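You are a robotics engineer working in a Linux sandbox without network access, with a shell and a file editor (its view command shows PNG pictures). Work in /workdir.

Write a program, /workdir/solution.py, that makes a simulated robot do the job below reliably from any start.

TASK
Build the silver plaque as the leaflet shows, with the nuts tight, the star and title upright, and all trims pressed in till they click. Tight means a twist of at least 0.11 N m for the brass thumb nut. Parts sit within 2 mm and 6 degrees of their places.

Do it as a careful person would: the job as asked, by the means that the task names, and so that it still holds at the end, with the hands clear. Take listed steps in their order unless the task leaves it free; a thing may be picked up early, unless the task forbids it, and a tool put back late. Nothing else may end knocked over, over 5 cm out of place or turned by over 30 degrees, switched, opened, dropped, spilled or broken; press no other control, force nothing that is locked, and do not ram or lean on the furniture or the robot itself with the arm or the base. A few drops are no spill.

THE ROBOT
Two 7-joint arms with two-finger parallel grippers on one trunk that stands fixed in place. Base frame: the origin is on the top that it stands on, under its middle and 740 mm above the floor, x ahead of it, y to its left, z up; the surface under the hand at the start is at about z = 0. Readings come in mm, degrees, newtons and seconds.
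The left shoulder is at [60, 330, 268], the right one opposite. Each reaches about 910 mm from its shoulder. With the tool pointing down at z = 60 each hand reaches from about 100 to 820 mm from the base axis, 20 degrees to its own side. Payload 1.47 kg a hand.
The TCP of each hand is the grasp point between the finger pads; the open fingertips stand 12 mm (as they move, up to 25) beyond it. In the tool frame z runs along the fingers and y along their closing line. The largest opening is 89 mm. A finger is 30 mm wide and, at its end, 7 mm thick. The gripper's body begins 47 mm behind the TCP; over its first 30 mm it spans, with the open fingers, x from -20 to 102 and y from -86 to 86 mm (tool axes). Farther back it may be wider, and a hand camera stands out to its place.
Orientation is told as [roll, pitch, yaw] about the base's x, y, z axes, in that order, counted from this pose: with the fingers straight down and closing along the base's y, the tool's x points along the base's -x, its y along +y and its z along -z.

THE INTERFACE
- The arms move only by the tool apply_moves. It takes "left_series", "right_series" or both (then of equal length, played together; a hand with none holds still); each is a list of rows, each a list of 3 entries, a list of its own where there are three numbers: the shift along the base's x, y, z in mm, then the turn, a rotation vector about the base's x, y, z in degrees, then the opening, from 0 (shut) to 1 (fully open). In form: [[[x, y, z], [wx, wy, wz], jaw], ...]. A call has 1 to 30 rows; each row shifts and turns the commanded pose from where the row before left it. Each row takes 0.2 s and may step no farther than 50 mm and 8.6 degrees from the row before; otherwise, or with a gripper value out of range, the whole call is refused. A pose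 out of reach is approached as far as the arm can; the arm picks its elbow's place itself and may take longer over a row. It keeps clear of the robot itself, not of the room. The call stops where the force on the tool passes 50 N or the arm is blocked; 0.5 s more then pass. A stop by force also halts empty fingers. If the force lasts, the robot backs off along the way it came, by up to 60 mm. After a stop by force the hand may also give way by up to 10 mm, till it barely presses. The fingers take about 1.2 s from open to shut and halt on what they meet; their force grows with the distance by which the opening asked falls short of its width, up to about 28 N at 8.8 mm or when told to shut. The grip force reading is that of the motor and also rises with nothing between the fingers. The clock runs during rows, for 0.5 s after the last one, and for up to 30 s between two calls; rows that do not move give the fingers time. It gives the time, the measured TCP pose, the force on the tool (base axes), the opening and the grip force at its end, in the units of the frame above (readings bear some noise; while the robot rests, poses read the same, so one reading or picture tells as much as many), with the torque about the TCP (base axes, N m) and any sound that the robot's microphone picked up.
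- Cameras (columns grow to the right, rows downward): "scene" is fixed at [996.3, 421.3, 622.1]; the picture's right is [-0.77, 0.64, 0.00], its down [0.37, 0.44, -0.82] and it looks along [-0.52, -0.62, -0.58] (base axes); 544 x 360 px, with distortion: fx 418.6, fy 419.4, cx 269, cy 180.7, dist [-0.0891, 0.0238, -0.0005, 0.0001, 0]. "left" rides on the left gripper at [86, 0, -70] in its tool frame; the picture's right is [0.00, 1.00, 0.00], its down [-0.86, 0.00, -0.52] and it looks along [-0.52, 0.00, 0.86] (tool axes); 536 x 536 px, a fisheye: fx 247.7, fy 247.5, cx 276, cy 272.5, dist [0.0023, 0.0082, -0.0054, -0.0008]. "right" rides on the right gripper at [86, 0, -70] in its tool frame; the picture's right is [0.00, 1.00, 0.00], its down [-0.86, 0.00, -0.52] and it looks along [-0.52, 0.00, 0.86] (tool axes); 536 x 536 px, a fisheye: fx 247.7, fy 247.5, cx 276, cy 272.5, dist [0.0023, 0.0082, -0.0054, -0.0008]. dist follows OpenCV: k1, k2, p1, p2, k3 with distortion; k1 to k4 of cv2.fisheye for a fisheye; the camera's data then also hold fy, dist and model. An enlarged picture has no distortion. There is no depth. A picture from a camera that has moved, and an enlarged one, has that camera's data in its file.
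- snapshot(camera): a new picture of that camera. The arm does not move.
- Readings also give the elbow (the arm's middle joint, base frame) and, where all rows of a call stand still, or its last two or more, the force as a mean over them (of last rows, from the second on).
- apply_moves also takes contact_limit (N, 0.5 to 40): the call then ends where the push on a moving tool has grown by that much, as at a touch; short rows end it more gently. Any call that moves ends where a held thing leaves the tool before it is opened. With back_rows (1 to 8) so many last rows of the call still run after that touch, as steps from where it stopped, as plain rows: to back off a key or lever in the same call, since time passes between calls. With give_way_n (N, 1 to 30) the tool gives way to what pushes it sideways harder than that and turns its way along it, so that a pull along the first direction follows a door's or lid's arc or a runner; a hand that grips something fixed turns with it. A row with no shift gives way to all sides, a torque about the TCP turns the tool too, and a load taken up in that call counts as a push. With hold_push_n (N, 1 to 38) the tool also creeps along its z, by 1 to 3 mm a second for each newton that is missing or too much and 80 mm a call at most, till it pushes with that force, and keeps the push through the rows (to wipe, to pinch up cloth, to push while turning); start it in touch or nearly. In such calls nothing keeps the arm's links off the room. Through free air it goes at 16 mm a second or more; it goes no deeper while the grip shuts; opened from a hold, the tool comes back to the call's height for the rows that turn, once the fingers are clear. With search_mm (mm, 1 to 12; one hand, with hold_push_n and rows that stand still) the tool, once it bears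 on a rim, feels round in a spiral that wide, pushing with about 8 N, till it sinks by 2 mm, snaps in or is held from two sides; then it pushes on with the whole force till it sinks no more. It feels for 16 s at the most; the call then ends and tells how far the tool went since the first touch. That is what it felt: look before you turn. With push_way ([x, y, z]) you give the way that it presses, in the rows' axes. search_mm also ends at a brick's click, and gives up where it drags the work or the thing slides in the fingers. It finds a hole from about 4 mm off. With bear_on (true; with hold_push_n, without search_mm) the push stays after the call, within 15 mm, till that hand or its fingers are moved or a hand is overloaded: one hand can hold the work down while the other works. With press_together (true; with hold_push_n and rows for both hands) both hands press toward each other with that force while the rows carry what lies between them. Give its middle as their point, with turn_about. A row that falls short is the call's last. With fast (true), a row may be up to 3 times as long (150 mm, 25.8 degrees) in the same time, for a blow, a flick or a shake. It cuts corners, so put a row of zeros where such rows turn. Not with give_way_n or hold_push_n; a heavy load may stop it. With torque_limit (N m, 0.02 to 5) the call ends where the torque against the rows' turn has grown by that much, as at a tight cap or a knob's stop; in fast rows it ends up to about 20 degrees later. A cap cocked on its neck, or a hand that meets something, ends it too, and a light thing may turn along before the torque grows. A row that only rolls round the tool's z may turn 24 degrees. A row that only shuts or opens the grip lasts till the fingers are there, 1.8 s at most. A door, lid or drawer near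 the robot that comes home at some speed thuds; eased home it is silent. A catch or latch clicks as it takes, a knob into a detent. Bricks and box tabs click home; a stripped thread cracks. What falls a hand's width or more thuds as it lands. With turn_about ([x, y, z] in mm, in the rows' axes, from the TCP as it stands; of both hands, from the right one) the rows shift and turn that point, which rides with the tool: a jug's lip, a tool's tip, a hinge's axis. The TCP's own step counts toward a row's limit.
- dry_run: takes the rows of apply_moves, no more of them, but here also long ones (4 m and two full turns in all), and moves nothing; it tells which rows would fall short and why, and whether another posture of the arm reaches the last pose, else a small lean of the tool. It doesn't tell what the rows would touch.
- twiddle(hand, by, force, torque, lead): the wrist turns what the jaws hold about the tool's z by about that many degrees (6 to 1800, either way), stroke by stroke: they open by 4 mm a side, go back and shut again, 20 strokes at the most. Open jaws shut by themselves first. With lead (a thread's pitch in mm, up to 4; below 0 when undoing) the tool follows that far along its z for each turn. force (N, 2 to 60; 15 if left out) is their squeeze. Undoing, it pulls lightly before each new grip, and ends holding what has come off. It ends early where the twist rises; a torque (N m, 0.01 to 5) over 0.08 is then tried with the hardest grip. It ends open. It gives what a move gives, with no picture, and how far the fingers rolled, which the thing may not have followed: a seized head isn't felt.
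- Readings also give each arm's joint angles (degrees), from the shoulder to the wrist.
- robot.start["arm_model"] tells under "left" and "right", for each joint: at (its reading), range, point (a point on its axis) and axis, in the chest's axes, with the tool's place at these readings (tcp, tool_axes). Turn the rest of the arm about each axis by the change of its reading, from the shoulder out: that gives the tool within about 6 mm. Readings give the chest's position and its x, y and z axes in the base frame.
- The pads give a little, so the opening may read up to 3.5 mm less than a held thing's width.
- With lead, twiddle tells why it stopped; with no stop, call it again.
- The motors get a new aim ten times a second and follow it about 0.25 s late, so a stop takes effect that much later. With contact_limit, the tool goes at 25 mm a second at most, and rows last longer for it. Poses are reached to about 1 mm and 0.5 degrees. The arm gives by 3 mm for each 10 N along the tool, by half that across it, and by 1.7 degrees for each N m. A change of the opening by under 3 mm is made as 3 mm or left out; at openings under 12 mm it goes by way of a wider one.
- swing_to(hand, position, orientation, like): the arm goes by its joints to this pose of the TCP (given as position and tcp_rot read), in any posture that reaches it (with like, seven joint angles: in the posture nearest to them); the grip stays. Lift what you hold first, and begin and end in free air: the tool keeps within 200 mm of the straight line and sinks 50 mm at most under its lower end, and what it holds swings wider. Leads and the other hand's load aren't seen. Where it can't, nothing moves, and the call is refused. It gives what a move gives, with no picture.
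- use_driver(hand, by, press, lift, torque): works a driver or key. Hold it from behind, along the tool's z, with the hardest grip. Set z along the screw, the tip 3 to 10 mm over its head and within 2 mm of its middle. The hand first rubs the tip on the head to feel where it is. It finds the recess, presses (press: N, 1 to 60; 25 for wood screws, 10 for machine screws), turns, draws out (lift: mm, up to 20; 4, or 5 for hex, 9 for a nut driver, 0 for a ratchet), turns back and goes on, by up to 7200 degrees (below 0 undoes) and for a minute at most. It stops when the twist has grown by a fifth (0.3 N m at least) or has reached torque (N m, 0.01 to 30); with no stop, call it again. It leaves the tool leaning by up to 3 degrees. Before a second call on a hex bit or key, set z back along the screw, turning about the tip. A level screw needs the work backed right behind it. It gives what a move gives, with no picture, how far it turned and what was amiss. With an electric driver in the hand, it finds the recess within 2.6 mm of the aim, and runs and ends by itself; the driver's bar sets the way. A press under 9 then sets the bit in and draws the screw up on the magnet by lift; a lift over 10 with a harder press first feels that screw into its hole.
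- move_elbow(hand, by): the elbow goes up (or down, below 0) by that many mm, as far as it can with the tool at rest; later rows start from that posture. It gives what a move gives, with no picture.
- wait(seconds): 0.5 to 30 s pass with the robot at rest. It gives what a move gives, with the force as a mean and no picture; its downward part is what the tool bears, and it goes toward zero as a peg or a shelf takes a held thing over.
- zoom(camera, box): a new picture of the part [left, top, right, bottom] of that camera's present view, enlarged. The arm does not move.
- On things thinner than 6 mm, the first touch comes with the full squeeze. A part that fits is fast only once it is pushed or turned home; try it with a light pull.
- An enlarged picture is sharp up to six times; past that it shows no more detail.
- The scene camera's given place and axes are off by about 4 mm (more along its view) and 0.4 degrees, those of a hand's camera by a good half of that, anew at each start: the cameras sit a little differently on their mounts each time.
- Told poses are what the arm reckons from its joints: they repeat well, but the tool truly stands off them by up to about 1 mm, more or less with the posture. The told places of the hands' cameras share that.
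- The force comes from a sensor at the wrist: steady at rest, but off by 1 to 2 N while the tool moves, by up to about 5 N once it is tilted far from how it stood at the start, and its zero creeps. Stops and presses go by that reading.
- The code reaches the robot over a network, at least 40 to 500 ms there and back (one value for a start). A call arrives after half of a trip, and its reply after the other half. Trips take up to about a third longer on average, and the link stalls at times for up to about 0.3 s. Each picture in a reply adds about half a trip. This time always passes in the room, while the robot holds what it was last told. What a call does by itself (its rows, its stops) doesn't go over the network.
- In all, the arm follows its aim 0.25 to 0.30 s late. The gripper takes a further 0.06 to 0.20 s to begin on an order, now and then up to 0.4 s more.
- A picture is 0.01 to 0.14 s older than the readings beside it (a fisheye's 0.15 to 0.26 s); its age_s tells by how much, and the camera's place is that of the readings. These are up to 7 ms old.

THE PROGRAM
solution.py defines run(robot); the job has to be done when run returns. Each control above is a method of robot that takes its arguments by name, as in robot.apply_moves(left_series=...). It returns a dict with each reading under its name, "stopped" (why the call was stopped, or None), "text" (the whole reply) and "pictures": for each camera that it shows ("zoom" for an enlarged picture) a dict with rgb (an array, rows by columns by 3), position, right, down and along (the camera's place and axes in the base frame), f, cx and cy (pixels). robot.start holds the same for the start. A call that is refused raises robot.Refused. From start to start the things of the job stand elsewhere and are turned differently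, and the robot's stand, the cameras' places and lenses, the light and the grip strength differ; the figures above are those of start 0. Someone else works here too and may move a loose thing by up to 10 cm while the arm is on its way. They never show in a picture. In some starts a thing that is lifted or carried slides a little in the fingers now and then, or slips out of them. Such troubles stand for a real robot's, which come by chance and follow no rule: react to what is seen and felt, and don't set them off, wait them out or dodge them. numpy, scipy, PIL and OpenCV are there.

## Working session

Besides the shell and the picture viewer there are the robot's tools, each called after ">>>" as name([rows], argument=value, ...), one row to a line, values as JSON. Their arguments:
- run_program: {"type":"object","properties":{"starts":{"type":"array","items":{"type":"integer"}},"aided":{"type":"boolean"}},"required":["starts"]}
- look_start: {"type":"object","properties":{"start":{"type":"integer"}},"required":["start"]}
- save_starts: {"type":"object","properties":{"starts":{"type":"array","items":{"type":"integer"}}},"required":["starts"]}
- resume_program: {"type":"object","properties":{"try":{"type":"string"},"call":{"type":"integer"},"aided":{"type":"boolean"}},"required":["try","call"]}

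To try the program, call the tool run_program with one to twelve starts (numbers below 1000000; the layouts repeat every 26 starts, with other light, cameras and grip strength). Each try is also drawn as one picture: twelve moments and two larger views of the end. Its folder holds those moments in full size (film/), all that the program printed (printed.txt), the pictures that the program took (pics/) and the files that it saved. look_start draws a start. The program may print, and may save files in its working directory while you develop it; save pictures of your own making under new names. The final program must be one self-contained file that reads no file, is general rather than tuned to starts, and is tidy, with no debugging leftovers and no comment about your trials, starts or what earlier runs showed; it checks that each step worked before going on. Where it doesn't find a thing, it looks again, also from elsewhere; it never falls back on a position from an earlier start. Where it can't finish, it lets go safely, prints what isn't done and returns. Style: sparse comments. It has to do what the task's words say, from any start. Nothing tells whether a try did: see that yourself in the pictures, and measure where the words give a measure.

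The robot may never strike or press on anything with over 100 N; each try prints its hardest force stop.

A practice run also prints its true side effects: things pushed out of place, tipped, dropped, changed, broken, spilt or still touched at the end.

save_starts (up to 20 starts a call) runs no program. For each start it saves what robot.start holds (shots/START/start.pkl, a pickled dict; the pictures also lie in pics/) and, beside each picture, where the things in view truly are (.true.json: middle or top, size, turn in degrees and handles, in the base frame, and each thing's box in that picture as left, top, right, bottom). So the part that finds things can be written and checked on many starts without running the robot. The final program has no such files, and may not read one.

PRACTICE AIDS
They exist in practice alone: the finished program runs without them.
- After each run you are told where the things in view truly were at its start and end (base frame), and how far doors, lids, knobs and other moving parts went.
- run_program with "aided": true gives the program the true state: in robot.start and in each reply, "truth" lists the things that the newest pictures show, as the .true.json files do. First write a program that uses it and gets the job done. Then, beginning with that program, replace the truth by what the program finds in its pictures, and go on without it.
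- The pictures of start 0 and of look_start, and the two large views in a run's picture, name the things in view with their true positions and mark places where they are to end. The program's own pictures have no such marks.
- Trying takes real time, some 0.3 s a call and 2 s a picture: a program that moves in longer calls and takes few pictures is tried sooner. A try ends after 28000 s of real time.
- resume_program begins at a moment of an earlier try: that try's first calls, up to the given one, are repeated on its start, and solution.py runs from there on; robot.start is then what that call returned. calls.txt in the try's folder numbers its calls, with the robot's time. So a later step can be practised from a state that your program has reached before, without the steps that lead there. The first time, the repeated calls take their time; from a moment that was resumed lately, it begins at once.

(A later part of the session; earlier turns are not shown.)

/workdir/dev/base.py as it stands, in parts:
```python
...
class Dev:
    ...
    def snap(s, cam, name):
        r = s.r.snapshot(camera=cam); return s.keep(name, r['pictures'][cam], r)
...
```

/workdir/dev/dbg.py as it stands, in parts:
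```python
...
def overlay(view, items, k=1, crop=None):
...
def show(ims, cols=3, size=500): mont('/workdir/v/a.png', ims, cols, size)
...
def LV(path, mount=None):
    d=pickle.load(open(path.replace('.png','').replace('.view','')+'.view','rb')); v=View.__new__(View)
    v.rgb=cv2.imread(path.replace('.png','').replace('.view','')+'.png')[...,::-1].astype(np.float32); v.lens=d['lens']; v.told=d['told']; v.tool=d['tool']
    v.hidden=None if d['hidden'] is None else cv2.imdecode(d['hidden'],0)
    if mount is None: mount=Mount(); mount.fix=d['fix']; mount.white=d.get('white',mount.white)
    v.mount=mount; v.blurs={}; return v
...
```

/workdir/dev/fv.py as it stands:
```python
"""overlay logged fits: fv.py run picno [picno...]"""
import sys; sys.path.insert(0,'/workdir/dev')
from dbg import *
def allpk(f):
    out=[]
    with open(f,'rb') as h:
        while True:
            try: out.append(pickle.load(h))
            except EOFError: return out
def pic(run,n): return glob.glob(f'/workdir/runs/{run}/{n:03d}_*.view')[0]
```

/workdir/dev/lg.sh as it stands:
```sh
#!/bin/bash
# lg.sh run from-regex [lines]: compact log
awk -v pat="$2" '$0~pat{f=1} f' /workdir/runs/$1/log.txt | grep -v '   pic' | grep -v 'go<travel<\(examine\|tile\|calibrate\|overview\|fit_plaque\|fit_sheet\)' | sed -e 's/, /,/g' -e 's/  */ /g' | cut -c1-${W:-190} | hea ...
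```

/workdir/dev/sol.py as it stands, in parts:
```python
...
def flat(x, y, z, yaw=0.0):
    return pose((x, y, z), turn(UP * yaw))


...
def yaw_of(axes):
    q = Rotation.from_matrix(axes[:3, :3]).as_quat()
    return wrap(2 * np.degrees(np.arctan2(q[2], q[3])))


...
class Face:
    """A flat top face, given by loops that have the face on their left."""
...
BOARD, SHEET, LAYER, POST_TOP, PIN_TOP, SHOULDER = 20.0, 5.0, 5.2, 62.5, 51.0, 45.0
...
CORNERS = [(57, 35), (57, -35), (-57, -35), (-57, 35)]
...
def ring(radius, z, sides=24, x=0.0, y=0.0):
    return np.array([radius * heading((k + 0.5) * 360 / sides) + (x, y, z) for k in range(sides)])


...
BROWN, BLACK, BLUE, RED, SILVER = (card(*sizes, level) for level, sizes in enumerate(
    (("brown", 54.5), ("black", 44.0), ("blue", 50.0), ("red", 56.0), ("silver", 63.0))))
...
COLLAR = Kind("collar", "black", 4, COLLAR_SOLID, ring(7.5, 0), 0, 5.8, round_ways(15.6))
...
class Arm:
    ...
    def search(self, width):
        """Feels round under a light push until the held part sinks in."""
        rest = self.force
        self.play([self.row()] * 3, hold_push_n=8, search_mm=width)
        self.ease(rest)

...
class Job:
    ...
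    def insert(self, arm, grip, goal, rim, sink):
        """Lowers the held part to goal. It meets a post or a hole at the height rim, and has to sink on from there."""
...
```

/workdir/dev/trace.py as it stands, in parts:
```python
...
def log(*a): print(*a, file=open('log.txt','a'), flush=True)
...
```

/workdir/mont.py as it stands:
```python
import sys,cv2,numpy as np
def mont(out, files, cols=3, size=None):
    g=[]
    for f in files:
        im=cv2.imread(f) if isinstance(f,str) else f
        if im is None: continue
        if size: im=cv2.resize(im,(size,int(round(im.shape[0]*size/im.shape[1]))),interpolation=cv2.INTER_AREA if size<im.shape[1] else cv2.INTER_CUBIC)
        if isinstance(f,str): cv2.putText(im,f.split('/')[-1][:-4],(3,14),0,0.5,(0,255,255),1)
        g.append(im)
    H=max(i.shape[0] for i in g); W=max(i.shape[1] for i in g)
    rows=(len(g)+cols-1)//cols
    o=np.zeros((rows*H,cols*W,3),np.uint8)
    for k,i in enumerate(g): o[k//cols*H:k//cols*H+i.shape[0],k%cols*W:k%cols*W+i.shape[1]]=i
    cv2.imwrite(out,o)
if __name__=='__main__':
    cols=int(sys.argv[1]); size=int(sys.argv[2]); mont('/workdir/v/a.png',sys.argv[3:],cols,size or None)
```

View /workdir/v/a.png

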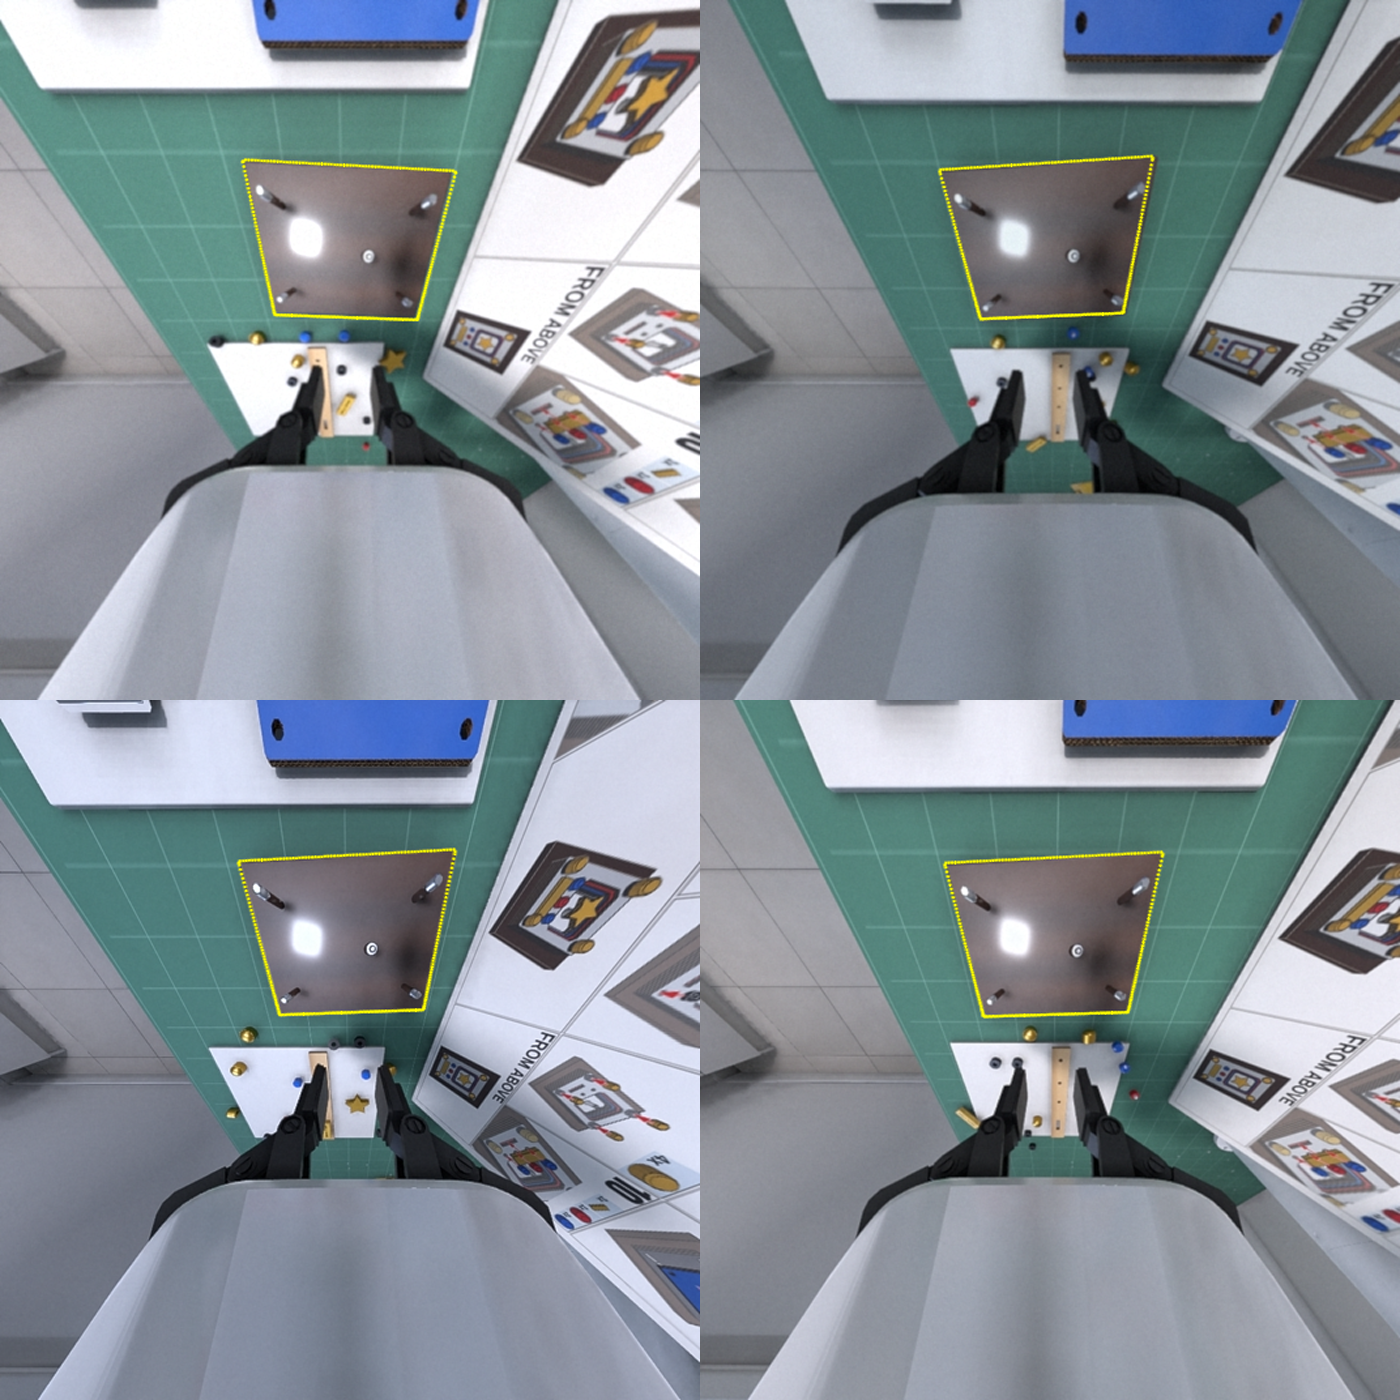

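```bash
cd /workdir; python3 mont.py 3 500 $(for s in 28 29 34; do ls runs/019_start$s/[0-9]*.png | tail -1; done)
```

```text
(no output)
```

View /workdir/v/a.png

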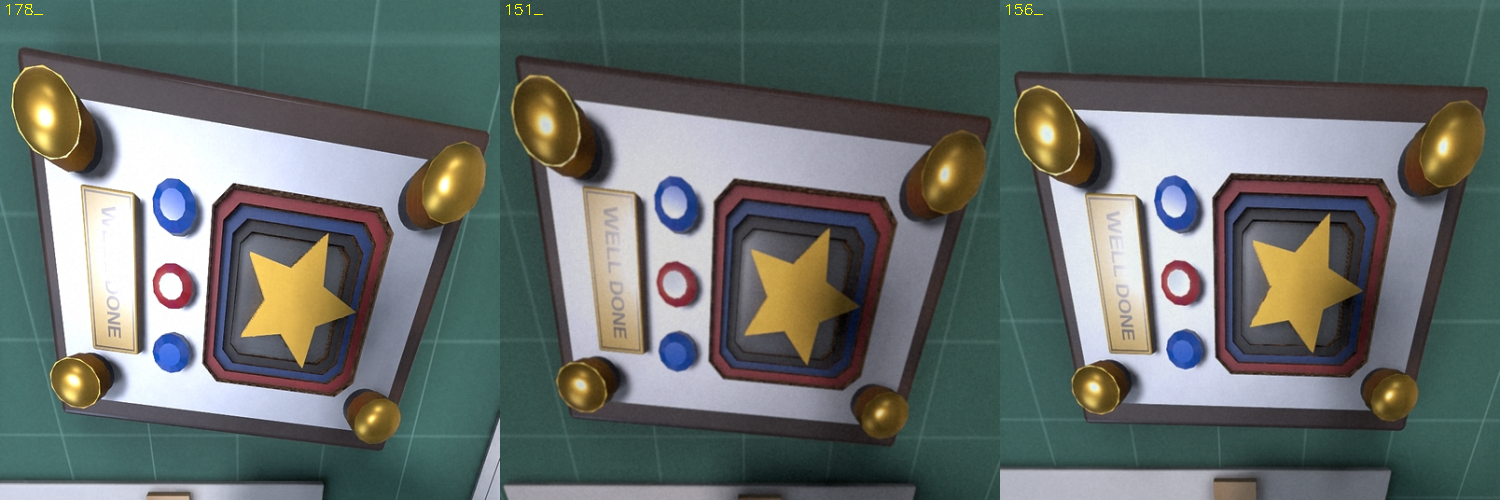

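```bash
cd /workdir; W=200 dev/lg.sh 019_start29 'step 18' 400 | grep -v 'settle<\|feel<rise\|go<take\|fit fit_plaque\|go<travel' | sed -e 's/; the commanded pose.*//' | head -64
```

```text
==== step 18 title after call 530 real 3484
 fit confirm<pick<tidy [407.35 202.4 9.9 ] tilt 1 yaw 39.3 d [-0.04 0.25 0. -0. 0. -0.12] q 0.96
 TAKE title [407.3 202.15 36.48] yaw 129 held [ 0.06 -0. 26.58] open 26.0 score 7.1
#534 1239s l feel<take<pick 5 [407.0,202.1,36.5] [0.2,-0.1,129.4] F [-0.6,-0.5,1.1] Tz 0.01 gap 25.9 0.0 j7 -29.8 
#535 1241s l grip<take<pick 1 [406.9,202.1,36.4] [0.2,-0.1,129.4] F [-0.8,-0.7,1.1] Tz 0.01 gap 17.3 20.9 j7 -29.8 
#538 1250s l feel<set_down<tidy 6 [385.4,184.8,43.1] [-0.1,-0.6,44.8] F [-0.5,-1.0,0.9] Tz 0.0 gap 17.3 20.6 j7 -109.8 
#539 1253s l feel<set_down<tidy 13 [385.6,184.7,36.5] [-0.1,-0.6,44.8] F [-0.6,-0.9,1.1] Tz 0.0 gap 17.3 20.8 j7 -109.7 ['stopped in row 11 (left hand): the force on th']
#540 1254s l grip<release<set_down 1 [385.6,184.7,36.4] [-0.1,-0.6,44.8] F [-0.6,-0.6,0.9] Tz 0.0 gap 25.1 0.1 j7 -109.7 
 LOCATE title [386.89 184.57 10.59] tilt 3 yaw -45.1 q 0.82 from [385.68 184.72 13.9 ]
 fit confirm<pick<fetch [387.1 184.89 10.59] tilt 3 yaw -44.8 d [0.22 0.32 0. 0. 0. 0.26] q 0.95
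 TAKE title [386.64 184.76 37.16] yaw -135 held [ 0.04 0. 26.58] open 26.0 score 12.2
#554 1277s l feel<take<pick 5 [387.2,184.4,36.8] [0.2,0.1,-135.2] F [-1.1,-0.6,1.0] Tz 0.02 gap 25.9 0.0 j7 70.4 
#555 1279s l grip<take<pick 1 [387.0,184.4,36.7] [0.1,0.1,-135.2] F [-0.9,-0.5,1.2] Tz 0.02 gap 17.3 20.0 j7 70.4 
 fit see_front<bring<put_trim [456.14 -31.98 41.05] tilt 0 yaw 175.8 d [-0.41 -0.17 0.25 0. 0. -0.07] q 0.89
 fit check_held<bring<put_trim [-0.11 0.28 26.22] tilt 180 yaw 90.5 d [-0.01 0.28 0. 0. 0. 0. ] q 0.83
 fit check_held<bring<put_trim [-0.91 0.26 27.12] tilt 179 yaw 89.8 d [-0.81 0.26 0.89 -0. -1.41 0. ] q 0.86
#562 1291s l go<insert<bring 6 [501.4,-35.7,79.9] [0.0,-0.4,85.8] F [-0.7,-0.7,0.8] Tz 0.0 gap 17.3 20.3 j7 -44.0 
#563 1293s l feel<insert<bring 8 [500.9,-35.7,74.9] [0.0,-0.3,85.8] F [-1.1,-0.8,1.5] Tz -0.01 gap 17.3 19.9 j7 -43.9 ['stopped in row 7 (left hand): the force on the']
#564 1311s l search<insert<bring 3 [503.5,-29.0,73.4] [0.5,-0.1,84.1] F [-5.7,4.3,11.4] Tz 0.07 gap 16.7 19.5 j7 -46.5 ['the left tool went since the first touch: [2.6,6.8,-1.4]']
#565 1312s l ease<search<insert 2 [503.6,-29.0,73.5] [0.5,0.0,84.7] F [-2.1,1.0,5.0] Tz 0.0 gap 16.7 20.2 j7 -46.1 
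#566 1313s l ease<search<insert 2 [503.6,-29.0,73.5] [0.5,-0.1,84.7] F [-1.7,0.2,3.6] Tz 0.0 gap 16.7 20.0 j7 -46.1 
#567 1315s l grip<release<put_trim 1 [503.6,-29.0,72.3] [0.5,-0.1,84.7] F [-0.8,-0.4,0.5] Tz 0.0 gap 21.3 0.0 j7 -46.1 
 fit see_front<check_trim<put_trim [458.89 -24.56 41.08] tilt 0 yaw 175.1 d [-0.27 -0.37 0.28 0. 0. -0.01] q 0.88
 fit check_trim<put_trim [504.32 -28.82 45.8 ] tilt 0 yaw 175.0 d [ 0.6 -0.43 0. 0. 0. -0.12] q 0.59
#574 1324s l feel<touch<put_trim 9 [503.3,-29.1,80.5] [0.1,-0.2,85.0] F [-0.8,-0.4,1.6] Tz -0.01 gap 0.0 21.5 j7 -45.4 ['stopped in row 7 (left hand): the force on the']
#575 1325s l press<put_trim 3 [503.5,-29.1,80.4] [0.0,-0.1,85.0] F [-3.1,1.5,6.8] Tz -0.02 gap 0.0 22.1 j7 -45.5 
#576 1327s l press<put_trim 3 [503.5,-29.2,80.3] [-0.1,0.0,84.9] F [-4.4,1.9,11.2] Tz -0.03 gap 0.0 21.8 j7 -45.6 
#577 1328s l press<put_trim 3 [503.6,-29.3,80.2] [-0.1,0.0,84.8] F [-6.8,4.1,16.8] Tz -0.07 gap 0.0 21.9 j7 -45.6 
#578 1330s l press<put_trim 3 [503.5,-29.3,80.1] [-0.3,0.0,84.8] F [-6.7,4.7,20.8] Tz -0.07 gap 0.0 22.4 j7 -45.5 
#579 1331s l press<put_trim 3 [503.5,-29.3,80.0] [-0.5,0.1,84.8] F [-6.9,4.9,24.8] Tz -0.07 gap 0.0 22.2 j7 -45.4 
#580 1332s l press<put_trim 3 [503.3,-28.7,79.2] [-0.5,0.1,84.9] F [-8.9,6.7,28.1] Tz -0.04 gap 0.0 21.8 j7 -45.3 ['heard: snap']
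#581 1334s l ease<press<put_trim 2 [503.2,-28.6,79.3] [-0.7,0.3,84.9] F [0.5,-2.0,12.6] Tz -0.06 gap 0.0 22.3 j7 -45.3 
#582 1335s l ease<press<put_trim 2 [502.9,-28.3,79.3] [-0.7,0.3,84.9] F [2.4,-3.7,7.4] Tz -0.04 gap 0.0 22.4 j7 -45.3 
#583 1336s l ease<press<put_trim 2 [502.5,-27.9,79.1] [-0.4,0.2,85.0] F [1.2,-2.6,5.4] Tz -0.02 gap 0.0 22.1 j7 -45.4 
#584 1338s l ease<press<put_trim 2 [502.2,-27.7,79.2] [-0.4,0.2,85.0] F [1.0,-1.6,4.4] Tz 0.0 gap 0.0 21.8 j7 -45.4 
==== step 19 red gem after call 585 real 3849
 fit confirm<pick<fetch [342.99 204.93 3.9 ] tilt 0 yaw 0.0 d [0.26 0.61 0. 0. 0. 0. ] q 0.74
 TAKE red gem [335.73 204.32 30.43] yaw -180 held [ 7. 0. 26.53] open 22.6 score 11.8
#590 1350s l feel<take<pick 6 [336.3,203.7,30.2] [-0.1,-0.3,179.7] F [-0.9,-0.6,0.6] Tz -0.01 gap 22.7 0.1 j7 21.0 
#591 1352s l grip<take<pick 1 [336.4,203.6,30.4] [-0.1,-0.3,179.7] F [-0.7,-0.5,0.6] Tz -0.01 gap 14.0 23.7 j7 21.0 
 fit see_front<bring<put_trim [458.94 -24.58 40.73] tilt 0 yaw 175.1 d [-0.43 -0.25 -0.07 0. 0. -0.05] q 0.89
 fit check_held<bring<put_trim [ 6.26 0.3 26.3 ] tilt 180 yaw 0.0 d [-0.17 0.3 0. 0. 0. 0. ] q 0.66
 fit check_held<bring<put_trim [ 7.1 -0.02 23.14] tilt 153 yaw -180.0 d [ 0.67 -0.02 -3.16 0. -27.49 0. ] q 0.47
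#598 1365s l go<insert<bring 6 [476.5,-26.7,79.1] [-0.1,-0.1,175.0] F [-0.8,-0.5,0.8] Tz 0.0 gap 14.0 23.0 j7 39.2 
#601 1370s l feel<insert<bring 8 [476.3,-26.3,73.8] [0.1,0.1,175.1] F [-0.9,-0.8,0.6] Tz 0.0 gap 14.0 23.8 j7 39.5 ['stopped in row 7 (left hand): the force on the']
#602 1372s l grip<release<put_trim 1 [476.3,-26.3,74.0] [0.1,0.1,175.1] F [-0.7,-0.9,0.8] Tz 0.0 gap 18.1 0.1 j7 39.5 
 fit see_front<check_trim<put_trim [458.91 -24.75 40.94] tilt 0 yaw 175.1 d [-0.17 -0.36 0.14 0. 0. -0.08] q 0.89
 fit check_trim<put_trim [483.25 -26.77 45.8 ] tilt 0 yaw 175.1 d [0.43 0.04 0. 0. 0. 0. ] q 0.73
#609 1385s l feel<touch<put_trim 9 [483.2,-27.6,83.3] [-0.1,0.2,175.1] F [-1.1,-1.0,1.2] Tz 0.01 gap 0.0 21.9 j7 39.3 ['stopped in row 8 (left hand): the force on the']
#610 1386s l press<put_trim 3 [483.5,-27.7,83.1] [0.1,0.3,175.0] F [-1.7,-0.8,5.1] Tz 0.01 gap 0.0 21.9 j7 39.2 
#611 1388s l press<put_trim 3 [483.6,-28.0,82.9] [0.1,0.4,175.1] F [-2.6,0.7,9.8] Tz 0.01 gap 0.0 21.9 j7 39.3 
#612 1389s l press<put_trim 3 [483.2,-27.8,81.8] [0.0,0.3,175.1] F [-4.8,3.0,14.3] Tz 0.01 gap 0.0 22.0 j7 39.4 ['heard: snap']
#613 1390s l ease<press<put_trim 2 [483.2,-27.7,81.9] [0.0,0.4,175.1] F [-1.4,0.3,7.2] Tz 0.01 gap 0.0 21.7 j7 39.4 
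#614 1392s l ease<press<put_trim 2 [482.7,-27.3,81.9] [0.1,0.4,175.1] F [0.5,-2.3,3.6] Tz 0.0 gap 0.0 21.8 j7 39.2 
#615 1393s l ease<press<put_trim 2 [482.7,-27.3,81.9] [0.1,0.3,175.0] F [-0.9,-1.6,4.2] Tz 0.0 gap 0.0 21.8 j7 39.2 
#616 1394s l ease<press<put_trim 2 [482.6,-27.0,82.0] [0.1,0.2,175.1] F [-0.3,-2.8,3.4] Tz 0.0 gap 0.0 22.1 j7 39.2 
==== step 20 blue gem after call 617 real 4005
 fit confirm<pick<fetch [510.26 139.38 10.38] tilt 0 yaw 0.0 d [-0.25 0.2 0. 0. 0. 0. ] q 0.76
 TAKE blue gem [517.58 132.11 36.9 ] yaw 135 held [-10. 0. 26.53] open 22.6 score 10.2
#624 1408s l feel<take<pick 6 [518.0,131.8,36.9] [0.2,-0.2,135.0] F [-0.8,-0.7,1.0] Tz 0.0 gap 22.7 0.0 j7 -17.1 
#625 1410s l grip<take<pick 1 [517.7,131.7,36.9] [0.3,-0.2,135.0] F [-0.8,-0.8,0.7] Tz 0.0 gap 14.0 23.7 j7 -17.1 
 fit see_front<bring<put_trim [458.92 -24.64 40.98] tilt 0 yaw 175.1 d [-0.29 -0.44 0.18 0. 0. -0.06] q 0.88
 fit check_held<bring<put_trim [-11.16 0.42 26.52] tilt 180 yaw 0.0 d [-0.64 0.42 0. 0. 0. 0. ] q 0.82
 fit check_held<bring<put_trim [-6.26 0.04 27.63] tilt 166 yaw -135.0 d [ 4.26 0.04 1.1 -0. 14.18 0. ] q 0.17
```

```bash
cd /workdir; cat > dev/sm.py <<'E'
"""one-line-per-step summary of a log"""
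import sys,re
import numpy as np
def nums(s): return [float(x) for x in re.findall(r'-?\d+\.?\d*(?:e-?\d+)?',s)]
for run in sys.argv[1:]:
    print('---',run); out=''; last=None; P=None; strokes=0
    for l in open(f'/workdir/runs/{run}/log.txt'):
        if l.startswith('===='):
            if out: print(out)
            out=' '.join(l.split()[2:4])+':'; continue
        if 'TROUBLE' in l: out+=' !!'+l[13:].split('[')[0].strip()+'!!'
        m=re.match(r'\s+fit fit_plaque\S* \[(.*?)\] tilt \d+ yaw (\S+) .* q (\S+)',l)
        if m:
            p=np.array(nums(m[1])[:2]+[float(m[2])]); q=float(m[3])
            if q<0.62: out+=f' Pq{q}'
            if q>=0.5:
                if P is not None:
                    d=p-P; d[2]=(d[2]+90)%180-90
                    if abs(d).max()>1.2: out+=' P%s'%d.round(1).tolist()
                P=p
        m=re.match(r'\s+fit (check_held|check_trim)\S* .* d \[(.*?)\] q (\S+)',l)
        if m and not (last or '').startswith('   fit check_held'): d=nums(m[2]); out+=f' {m[1][6:]}({d[0]:.1f},{d[1]:.1f},y{d[5]:.1f},q{m[3]})'
        m=re.match(r'#\d+ (\d+)s \w (\S+) \d+ \[(.*?)\] \[.*?\] F \[(.*?)\] Tz (\S+) gap (\S+)',l)
        if m:
            w=m[2]; pos=nums(m[3])
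            if w.startswith('go<insert'): hov=pos[2]
            if w.startswith('feel<insert'): out+=f' in{hov-2.5-pos[2]:.1f}'
            if w.startswith('search'): out+=' SEARCH'+(re.search(r'touch: (\[.*?\])',l) or [0,''])[1]
            if w.startswith('feel<touch'): out+=f' t{pos[2]:.1f}'
            if 'snap' in l or 'click' in l: out+=f' snap@{nums(m[4])[2]:.0f}N'
            elif 'heard' in l: out+=' '+re.search(r"heard: [^']*",l)[0]
            if w.startswith('screw_down'): out+=' S' if 'stopped' in l else ' s'
            if w.startswith('clinch'): out+=f' C{m[5]}' if 'stopped' in l else ' c'
            if w.startswith('start_nut') and 'stopped' in l: out+=' startstop'
        last=l
    print(out)
E
python3 dev/sm.py 019_start28 019_start29 019_start34
```

```text
--- 019_start28
0 finding: Pq0.44 Pq0.19 P[-1.8, -2.4, -0.1] Pq0.6 Pq0.3
1 setting:
2 readying:
3 brown: Pq0.51 Pq0.36 held(-1.0,0.3,y0.1,q0.97) in6.8 in12.1 t49.7
4 mirror: held(-0.3,0.0,y0.2,q0.96) in6.5 in25.8 t49.8
5 black: held(-0.3,0.1,y0.1,q0.82) in-0.3 SEARCH[0.4, -2.7, -25.5] t54.8
6 blue: P[0.6, -1.8, -0.1] held(-0.1,0.1,y0.1,q0.91) in6.1 in31.3 t59.8
7 red: held(0.1,0.1,y0.1,q0.89) in7.1 in12.2 t65.1
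8 silver: held(-0.7,0.3,y0.1,q0.93) in5.7 in20.7 t70.0
9 parking:
10 collar: held(0.7,-0.1,y0.0,q0.86) in6.5 in11.8 t78.3
11 collar: held(0.6,-0.0,y0.0,q0.84) in6.6 in11.9 t78.5
12 collar: held(-0.1,-0.1,y0.0,q0.83) in6.6 in11.2 t78.4
13 collar: held(1.3,-0.1,y0.0,q0.85) in5.9 in16.4 t78.6
14 nut: held(0.3,-0.1,y0.0,q0.86) in2.3 t99.3 s s s s s s s S C0.01 C-0.01 t93.7
15 nut: held(-0.6,-0.1,y0.0,q0.86) in0.5 SEARCH[-3.8, 2.6, -4.9] t99.5 !!the fingers do not get round the nut!! P[-4.2, 4.0, -2.0] t99.2 s s s s s s s S C-0.11 C-0.04 t93.9
16 nut: held(0.3,-0.1,y0.0,q0.85) in1.6 t99.3 s s s s s s s S C-0.11 C0.03 t93.8
17 nut: held(1.1,-0.0,y0.0,q0.88) in1.4 t99.6 s s s s s s s S C-0.03 C0.0 t94.0
18 title: held(0.3,-0.1,y0.0,q0.91) in-1.0 SEARCH[3.9, 6.2, -3.5] P[4.8, 6.1, 1.6] trim(0.1,-0.5,y0.9,q0.59) t79.4 snap@25N
19 red: held(0.8,-0.1,y0.0,q0.64) in1.8 SEARCH[1.8, 6.8, -0.4] P[2.6, 6.6, -0.1] trim(0.0,0.4,y0.0,q0.76) t82.2 snap@13N
20 blue: held(-0.1,-0.2,y0.0,q0.68) in2.9 trim(-0.2,-0.1,y0.0,q0.90) t82.2 snap@8N
21 blue: held(-0.8,-0.1,y0.0,q0.82) in3.5 trim(0.5,0.2,y0.0,q0.82) t82.4 snap@9N
22 star: held(0.3,-0.2,y0.2,q0.88) in4.8 in4.8 trim(-0.5,-0.5,y0.1,q0.80) t81.3 snap@10N
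23 parking:
after call:
--- 019_start29
0 finding: Pq0.58 Pq0.29 P[-1.5, -0.0, 0.4] Pq0.54 Pq0.31
1 setting:
2 readying:
3 brown: Pq0.47 Pq0.35 held(0.4,0.7,y-0.1,q0.98) in7.5 in42.4 t49.3
4 mirror: held(-0.5,0.4,y-0.1,q0.95) in6.5 in25.5 t49.8
5 black: held(0.1,0.6,y-0.1,q0.89) in6.9 in37.1 t54.8
6 blue: held(-0.5,0.5,y0.1,q0.93) in5.8 in11.1 t59.6
7 red: held(-0.1,0.4,y-0.1,q0.88) in6.5 in26.1 t64.7
8 silver: held(0.1,0.6,y-0.1,q0.97) in6.4 in21.2 t70.0
9 parking:
10 collar: P[1.3, 0.6, 0.0] held(-0.8,0.3,y0.0,q0.87) in0.3 SEARCH[-1.9, 3.5, -13.1] in17.1 t79.6
11 collar: P[-0.1, 1.4, -0.6] held(-0.7,0.3,y0.0,q0.78) in1.0 SEARCH[-1.5, 2.4, -4.9] t79.4
12 collar: held(0.2,0.3,y0.0,q0.77) in0.0 SEARCH[-0.6, 0.9, -16.2] t79.6
13 collar: held(-0.2,0.3,y0.0,q0.83) in0.8 SEARCH[1.8, -3.1, -5.1] t79.7
14 nut: P[2.8, -3.2, 0.2] held(-0.1,0.3,y0.0,q0.84) in2.5 t100.4 s s s s s s s S C-0.05 C-0.03 t95.0
15 nut: held(-0.4,0.2,y0.0,q0.84) in3.4 t100.1 s s s s s s s S c C-0.1 C-0.14 P[1.3, -1.4, -1.6] t94.8
16 nut: held(-0.2,0.3,y0.0,q0.84) in3.0 t100.2 s s s s s s s S C0.03 C0.01 t95.0
17 nut: held(0.1,0.3,y0.0,q0.86) in2.7 t100.3 s s s s s s s S c C-0.1 C-0.1 t95.0
18 title: held(-0.0,0.3,y0.0,q0.83) in2.5 SEARCH[2.6, 6.8, -1.4] P[2.6, 7.6, -0.8] trim(0.6,-0.4,y-0.1,q0.59) t80.5 snap@28N
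19 red: held(-0.2,0.3,y0.0,q0.66) in2.8 trim(0.4,0.0,y0.0,q0.73) t83.3 snap@14N
20 blue: held(-0.6,0.4,y0.0,q0.82) in3.3 trim(0.3,-0.4,y0.0,q0.85) t83.1 snap@10N
21 blue: held(-0.9,0.3,y0.0,q0.71) in3.4 trim(0.3,0.3,y0.0,q0.84) t83.4 snap@10N
22 star: held(-0.7,0.2,y0.0,q0.83) in1.2 SEARCH[-0.4, -0.1, -0.8] snap@1N trim(-0.1,0.7,y-0.1,q0.86) t81.0
23 parking:
after call:
--- 019_start34
0 finding: Pq0.45 Pq0.35 P[-0.5, 1.5, -0.1] Pq0.46 Pq0.38
1 setting:
2 readying:
3 brown: Pq0.54 Pq0.28 held(0.8,0.2,y-0.1,q0.98) in7.4 in12.3 t49.9
4 mirror: held(0.5,-0.1,y-0.0,q0.94) in6.3 in26.0 t50.3
5 black: held(-0.3,0.2,y-0.2,q0.88) in6.4 in37.1 t54.9
6 blue: held(-0.4,0.1,y-0.1,q0.91) in6.8 in11.2 t60.0
7 red: held(0.5,-0.0,y-0.1,q0.90) in6.2 in11.4 t65.2
8 silver: held(0.5,0.2,y-0.1,q0.96) in1.9 SEARCH[0.3, 0.0, -0.5] t70.3
9 parking:
10 collar: P[-2.6, -1.9, 3.5] held(0.8,0.6,y0.0,q0.89) in-0.8 SEARCH[4.3, 2.5, -1.8] t86.7 !!the collar is 8.1 mm off its height!! P[4.4, 0.6, -3.4] t79.3
11 collar: held(0.9,0.6,y0.0,q0.82) in0.0 SEARCH[-2.2, 0.9, -4.9] t78.8
12 collar: P[-1.7, 1.4, -0.4] held(1.5,0.5,y0.0,q0.75) in-2.0 SEARCH[-0.5, -0.6, -1.6] t79.2
13 collar: P[-0.1, 1.4, 0.2] held(1.8,0.6,y0.0,q0.87) in-1.2 SEARCH[-0.6, -1.2, -0.6] t79.1
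14 nut: P[-0.1, 1.6, 0.1] held(0.7,0.4,y0.0,q0.84) in-1.3 SEARCH[1.4, -0.9, -2.0] t99.8 s s s s s s s S C-0.1 C-0.12 P[-0.2, 2.0, 0.5] t94.4
15 nut: held(1.4,0.4,y0.0,q0.77) in-2.3 SEARCH[1.7, -0.5, -4.8] startstop t99.5 s s s s s s s S C-0.08 C-0.09 P[1.6, 3.8, 2.8] t94.6
16 nut: held(-0.2,0.4,y0.0,q0.84) in2.8 t99.7 s s s s s s s S c C-0.06 C-0.09 t94.4
17 nut: held(0.7,0.5,y0.0,q0.78) in1.9 t99.6 s s s s s s s S c C0.01 C-0.01 t94.2
18 title: held(-0.2,0.6,y0.0,q0.63) in3.1 trim(-0.0,-0.7,y-0.2,q0.60) t79.8 snap@27N
19 red: held(0.3,0.6,y0.0,q0.74) in1.4 SEARCH[5.8, 5.0, -1.0] snap@-2N P[5.5, 4.9, -0.7] trim(-0.2,0.2,y0.0,q0.75) t81.8
20 blue: held(-0.2,0.5,y0.0,q0.85) in3.2 trim(-0.3,-0.3,y0.0,q0.85) t82.8 snap@7N
21 blue: held(0.4,0.6,y0.0,q0.60) in-1.4 SEARCH[-0.6, -1.0, -4.6] snap@0N trim(-0.2,-0.2,y0.0,q0.83) t81.6
22 star: held(0.9,0.5,y-0.3,q0.80) in-1.3 SEARCH[0.4, 1.2, -1.0] snap@-0N in4.8 P[0.3, 1.8, 0.1] trim(-0.4,0.1,y-0.6,q0.88) t80.6
23 parking:
after call:
```

```bash
cd /workdir; W=230 dev/lg.sh 019_start34 'step 10' 400 | grep 'insert\|check_held\|====\|fit_plaque\|grip<take\|TAKE' | grep -v 'ease<' | sed -e 's/; the commanded pose.*//' -e 's/<bring<put_[a-z]*//' -e 's/(left hand): the force on the//' | head -70
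```

```text
==== step 10 collar after call 283 real 1020
 TAKE collar [371.59 293.19 33.95] yaw 150 held [ 0. 0. 26.76] open 24.6 score 12.4
#291 489s l grip<take<pick 1 [371.2,293.9,34.5] [0.0,0.0,150.0] F [0.6,-0.6,0.0] Tz 0.01 gap 16.0 18.7 j7 3.1 
 fit fit_plaque<see_plaque<bring [432.57 -36.03 -1.04] tilt 0 yaw 178.8 d [-2.64 -1.9 -1.04 0. 0. 3.51] q 0.91
 fit check_held [ 1.33 0.59 27.31] tilt 180 yaw 0.0 d [0.77 0.59 0. 0. 0. 0. ] q 0.89
 fit check_held [ 3.62 0.6 21.85] tilt 145 yaw -150.0 d [ 3.06 0.6 -5.46 0. -35.25 -0. ] q 0.77
#297 497s l go<insert<bring 5 [375.1,-68.5,92.8] [0.0,-0.2,88.5] F [0.7,-0.6,-0.4] Tz 0.01 gap 16.0 18.2 j7 -10.3 
#298 499s l settle<insert<bring 3 [375.5,-67.9,91.9] [-0.1,0.2,89.1] F [0.7,-0.5,-0.2] Tz 0.0 gap 16.0 19.0 j7 -9.8 
#299 500s l settle<insert<bring 3 [376.5,-69.2,92.1] [0.1,0.1,88.9] F [0.6,-0.4,-0.3] Tz 0.01 gap 16.0 19.2 j7 -10.1 
#300 501s l settle<insert<bring 3 [374.7,-68.2,92.7] [0.0,-0.3,88.8] F [0.2,-0.4,-0.5] Tz 0.0 gap 16.0 18.8 j7 -9.9 
#301 502s l feel<insert<bring 8 [374.6,-68.5,91.1] [0.0,-0.3,88.8] F [0.6,-0.1,0.3] Tz 0.01 gap 16.0 18.9 j7 -9.7 ['stopped in row 4 ']
#302 521s l search<insert<bring 3 [379.0,-66.3,71.9] [0.1,-0.3,89.9] F [1.1,4.0,6.2] Tz -0.01 gap 15.7 18.5 j7 -7.1 ['the left tool went since the first touch: [4.3,2.5,-1.8]']
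 fit fit_plaque<see_plaque<put_collar [436.96 -35.44 -0.13] tilt 0 yaw 175.4 d [ 4.39 0.59 -0.13 0. 0. -3.48] q 0.93
==== step 11 collar after call 325 real 1498
 TAKE collar [364.18 96.16 33.42] yaw 120 held [ 0. 0. 26.76] open 24.6 score 12.4
#338 571s l grip<take<pick 1 [364.7,96.6,33.8] [0.0,0.1,120.0] F [0.6,-0.5,-0.4] Tz 0.01 gap 16.0 19.8 j7 -1.7 
 fit fit_plaque<see_plaque<bring [436.75 -35.28 -0.98] tilt 0 yaw 175.5 d [-0.21 0.16 -0.98 0. 0. 0.12] q 0.93
 fit check_held [ 1.09 0.55 27.14] tilt 180 yaw 0.0 d [0.88 0.55 0. 0. 0. 0. ] q 0.82
 fit check_held [ 0.44 0.53 27.83] tilt 180 yaw -120.0 d [ 0.23 0.53 0.69 -0. -0.44 -0. ] q 0.83
#344 578s l go<insert<bring 5 [382.8,5.4,92.1] [-0.2,0.0,91.6] F [0.4,-0.6,-0.2] Tz 0.01 gap 16.0 19.4 j7 -20.6 
#345 580s l settle<insert<bring 3 [383.7,5.1,92.3] [0.1,0.1,91.6] F [0.4,-0.6,-0.5] Tz 0.02 gap 16.0 19.1 j7 -20.8 
#346 581s l settle<insert<bring 3 [382.6,5.2,91.8] [0.1,-0.1,91.5] F [0.2,-0.8,-0.3] Tz 0.01 gap 16.0 19.7 j7 -20.6 
#347 582s l settle<insert<bring 3 [383.8,5.3,92.6] [0.1,-0.1,91.5] F [0.6,-0.5,-0.4] Tz 0.01 gap 16.0 19.6 j7 -20.7 
#348 584s l feel<insert<bring 8 [383.5,4.7,89.6] [0.1,-0.1,91.4] F [0.3,-1.0,-0.3] Tz 0.0 gap 16.0 19.4 j7 -20.3 ['stopped in row 4 ']
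#349 589s l search<insert<bring 3 [381.9,5.4,73.3] [0.0,-0.2,91.4] F [0.4,-0.3,-0.5] Tz 0.0 gap 16.0 19.1 j7 -17.9 ['the left tool went since the first touch: [-2.2,0.9,-4.9]','stopped in row 3 (left hand): it sank and bears again
==== step 12 collar after call 354 real 1650
 TAKE collar [498.09 96.11 34.18] yaw 120 held [ 0. 0. 26.76] open 24.6 score 12.4
#359 606s l grip<take<pick 1 [498.1,96.3,34.3] [0.0,-0.2,120.0] F [0.3,-0.4,-0.2] Tz 0.01 gap 16.0 19.6 j7 -4.1 
 fit fit_plaque<see_plaque<bring [435.06 -33.92 -1.17] tilt 0 yaw 175.1 d [-1.7 1.36 -1.17 0. 0. -0.37] q 0.93
 fit check_held [ 1.92 0.52 26.68] tilt 180 yaw 0.0 d [1.53 0.52 0. 0. 0. 0. ] q 0.75
 fit check_held [ 0.7 0.52 28.08] tilt 180 yaw -120.0 d [ 0.31 0.52 1.4 -0. 0.16 0. ] q 0.79
#365 613s l go<insert<bring 5 [495.6,-2.0,91.7] [-0.2,-0.1,91.2] F [0.6,-0.6,-0.4] Tz 0.02 gap 16.0 19.1 j7 -24.1 
#366 615s l settle<insert<bring 3 [494.9,-1.7,91.6] [0.2,0.0,91.2] F [0.3,-0.4,-0.6] Tz 0.01 gap 16.0 19.2 j7 -24.2 
#367 616s l settle<insert<bring 3 [495.3,-2.1,91.9] [0.1,-0.1,90.9] F [0.6,-0.8,-0.7] Tz 0.01 gap 16.0 19.5 j7 -24.4 
#368 617s l feel<insert<bring 8 [495.6,-2.3,91.2] [0.1,0.0,90.9] F [0.5,-1.2,-0.3] Tz 0.01 gap 16.0 18.8 j7 -24.3 ['stopped in row 4 ']
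#369 636s l search<insert<bring 3 [495.8,-2.4,72.4] [-0.2,0.1,91.0] F [-2.1,-0.7,5.4] Tz 0.0 gap 15.7 19.1 j7 -21.6 ['the left tool went since the first touch: [-0.5,-0.6,-1.6]']
==== step 13 collar after call 377 real 1989
 TAKE collar [621.5 274.85 27.73] yaw -180 held [-7. 0. 26.76] open 24.6 score 11.2
#382 658s l grip<take<pick 1 [621.9,275.3,27.4] [0.2,0.2,-180.0] F [0.5,-0.7,-0.4] Tz 0.01 gap 15.7 28.2 j7 29.9 
 fit fit_plaque<see_plaque<bring [434.95 -32.55 -0.76] tilt 0 yaw 175.3 d [-0.1 1.36 -0.76 0. 0. 0.18] q 0.93
 fit check_held [-5.78 0.56 26.53] tilt 180 yaw 0.0 d [1.82 0.56 0. 0. 0. 0. ] q 0.87
 fit check_held [-3.76 0.47 21.53] tilt 142 yaw -180.0 d [ 3.84 0.47 -5.01 0. -37.79 0. ] q 0.69
#388 667s l go<insert<bring 5 [490.0,-78.1,91.6] [0.2,0.1,91.2] F [0.7,-0.4,-0.5] Tz 0.01 gap 15.7 27.9 j7 -14.2 
#389 668s l settle<insert<bring 3 [489.4,-77.5,91.3] [-0.3,0.2,91.6] F [0.7,-1.0,-0.6] Tz 0.01 gap 15.7 27.8 j7 -13.4 
#390 670s l settle<insert<bring 3 [489.3,-78.4,91.5] [0.0,-0.2,90.9] F [0.4,-0.9,-1.1] Tz 0.02 gap 15.7 27.9 j7 -14.3 
#391 671s l settle<insert<bring 3 [490.2,-77.8,91.2] [0.0,-0.2,91.5] F [0.7,-0.5,-0.4] Tz 0.0 gap 15.7 27.9 j7 -13.7 
#392 672s l feel<insert<bring 8 [490.2,-77.6,90.3] [0.0,-0.2,91.5] F [0.6,-0.1,0.0] Tz 0.01 gap 15.7 27.5 j7 -13.7 ['stopped in row 4 ']
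#393 691s l search<insert<bring 3 [489.6,-78.8,72.7] [0.2,0.0,90.5] F [-4.2,2.2,7.5] Tz 0.05 gap 14.8 27.8 j7 -13.8 ['the left tool went since the first touch: [-0.6,-1.2,-0.6]']
==== step 14 nut after call 401 real 2340
 TAKE nut [518.21 137.04 34.81] yaw 135 held [ 0. 0. 28.] open 26.8 score 12.4
#406 714s l grip<take<pick 1 [518.7,136.9,35.2] [0.0,-0.1,134.9] F [0.7,-0.7,-0.5] Tz 0.01 gap 16.8 20.6 j7 15.7 
 fit fit_plaque<see_plaque<bring [434.88 -30.98 -0.67] tilt 0 yaw 175.4 d [-0.07 1.58 -0.67 0. 0. 0.06] q 0.93
 fit check_held<bring<start_nut [ 0.28 0.44 28.48] tilt 180 yaw 0.0 d [0.72 0.44 0. 0. 0. 0. ] q 0.84
 fit check_held<bring<start_nut [-0.12 0.41 29.07] tilt 179 yaw -135.0 d [ 0.32 0.41 0.59 -0. 0.59 -0. ] q 0.84
#412 724s l go<insert<bring 5 [374.9,-60.8,93.4] [-0.1,-0.1,-169.9] F [0.6,-0.5,-1.2] Tz 0.01 gap 16.8 20.8 j7 89.3 
#413 725s l feel<insert<bring 8 [375.0,-60.8,92.2] [-0.1,-0.1,-169.9] F [0.4,-0.7,-0.4] Tz 0.01 gap 16.8 20.6 j7 89.4 ['stopped in row 4 ']
#414 742s l search<insert<bring 3 [376.4,-62.0,87.0] [0.1,-0.3,-168.9] F [-4.8,-2.4,6.2] Tz -0.02 gap 16.8 20.9 j7 91.1 ['the left tool went since the first touch: [1.4,-0.9,-2.0]']
 fit fit_plaque<see_plaque<put_nut [434.69 -28.99 -0.7 ] tilt 0 yaw 175.9 d [-0.19 1.99 -0.7 0. 0. 0.57] q 0.91
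==== step 15 nut after call 446 real 3300
 TAKE nut [405.31 146.04 34.81] yaw 120 held [ 0. 0. 28.] open 26.8 score 12.4
#451 857s l grip<take<pick 1 [405.3,145.6,35.5] [0.1,0.1,120.2] F [0.9,-1.3,-0.8] Tz 0.02 gap 16.8 19.7 j7 17.1 
 fit fit_plaque<see_plaque<bring [433.77 -29.99 -0.11] tilt 0 yaw 175.8 d [-0.92 -1. -0.11 0. 0. -0.18] q 0.89
 fit check_held<bring<start_nut [ 1.09 0.44 27.68] tilt 180 yaw 0.0 d [1.38 0.44 0. 0. 0. 0. ] q 0.77
 fit check_held<bring<start_nut [-0.41 0.46 29.68] tilt 179 yaw -120.0 d [-0.12 0.46 1.99 -0. 0.91 0. ] q 0.85
#457 866s l go<insert<bring 5 [377.9,9.1,92.4] [0.0,0.0,-160.3] F [0.5,-1.3,-1.0] Tz 0.0 gap 16.8 20.1 j7 98.9 
#458 868s l settle<insert<bring 3 [378.9,9.0,92.8] [0.0,0.0,-160.1] F [0.5,-1.0,-1.3] Tz 0.01 gap 16.8 20.0 j7 98.9 
#459 869s l settle<insert<bring 3 [378.2,8.9,92.9] [0.0,0.0,-160.1] F [0.8,-1.2,-1.3] Tz 0.01 gap 16.8 19.7 j7 99.0 
#460 870s l feel<insert<bring 8 [378.3,8.9,92.2] [0.0,0.0,-160.1] F [0.6,-1.1,-0.7] Tz 0.02 gap 16.8 20.2 j7 99.0 ['stopped in row 3 ']
#461 887s l search<insert<bring 3 [380.1,8.1,87.4] [-0.3,-0.1,-160.8] F [3.6,-4.9,3.1] Tz 0.01 gap 16.8 20.0 j7 98.1 ['the left tool went since the first touch: [1.7,-0.5,-4.8]']
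 fit fit_plaque<see_plaque<put_nut [435.34 -26.2 -1.02] tilt 0 yaw 178.6 d [ 1.57 3.8 -1.02 0. 0. 2.84] q 0.89
```

```bash
cd /workdir; cat > /tmp/a.py <<'E'
import sys; sys.path.insert(0,'/workdir/dev')
from fv import *
ims=[]
for run in ('019_start29','019_start34'):
    F=allpk(f'runs/{run}/fits.pkl'); P=None; k=0; lastn=0
    for n,w,g,at,q in F:
        if w.startswith('fit_plaque') and q>.6 and abs(at[0,3])>100 and g[2,3]==0: P=flat(*at[:2,3],0,yaw_of(at))
        if w.startswith('check_held<bring<put_collar') and n!=lastn:
            lastn=n; v=LV(pic(run,n)); c=CORNERS[k]; k+=1
            post=Face([ring(2.85,POST_TOP,24,*c),ring(3.2,50.5,24,*c)],0.5)
            ims.append(overlay(v,[(post,P),(COLLAR.solid,v.tool@at),(SILVER.face,P@SILVER.seat)],2)[150:950,150:950])
            if k==3: break
show(ims,3,500)
E
python3 /tmp/a.py
```

```text
(no output)
```

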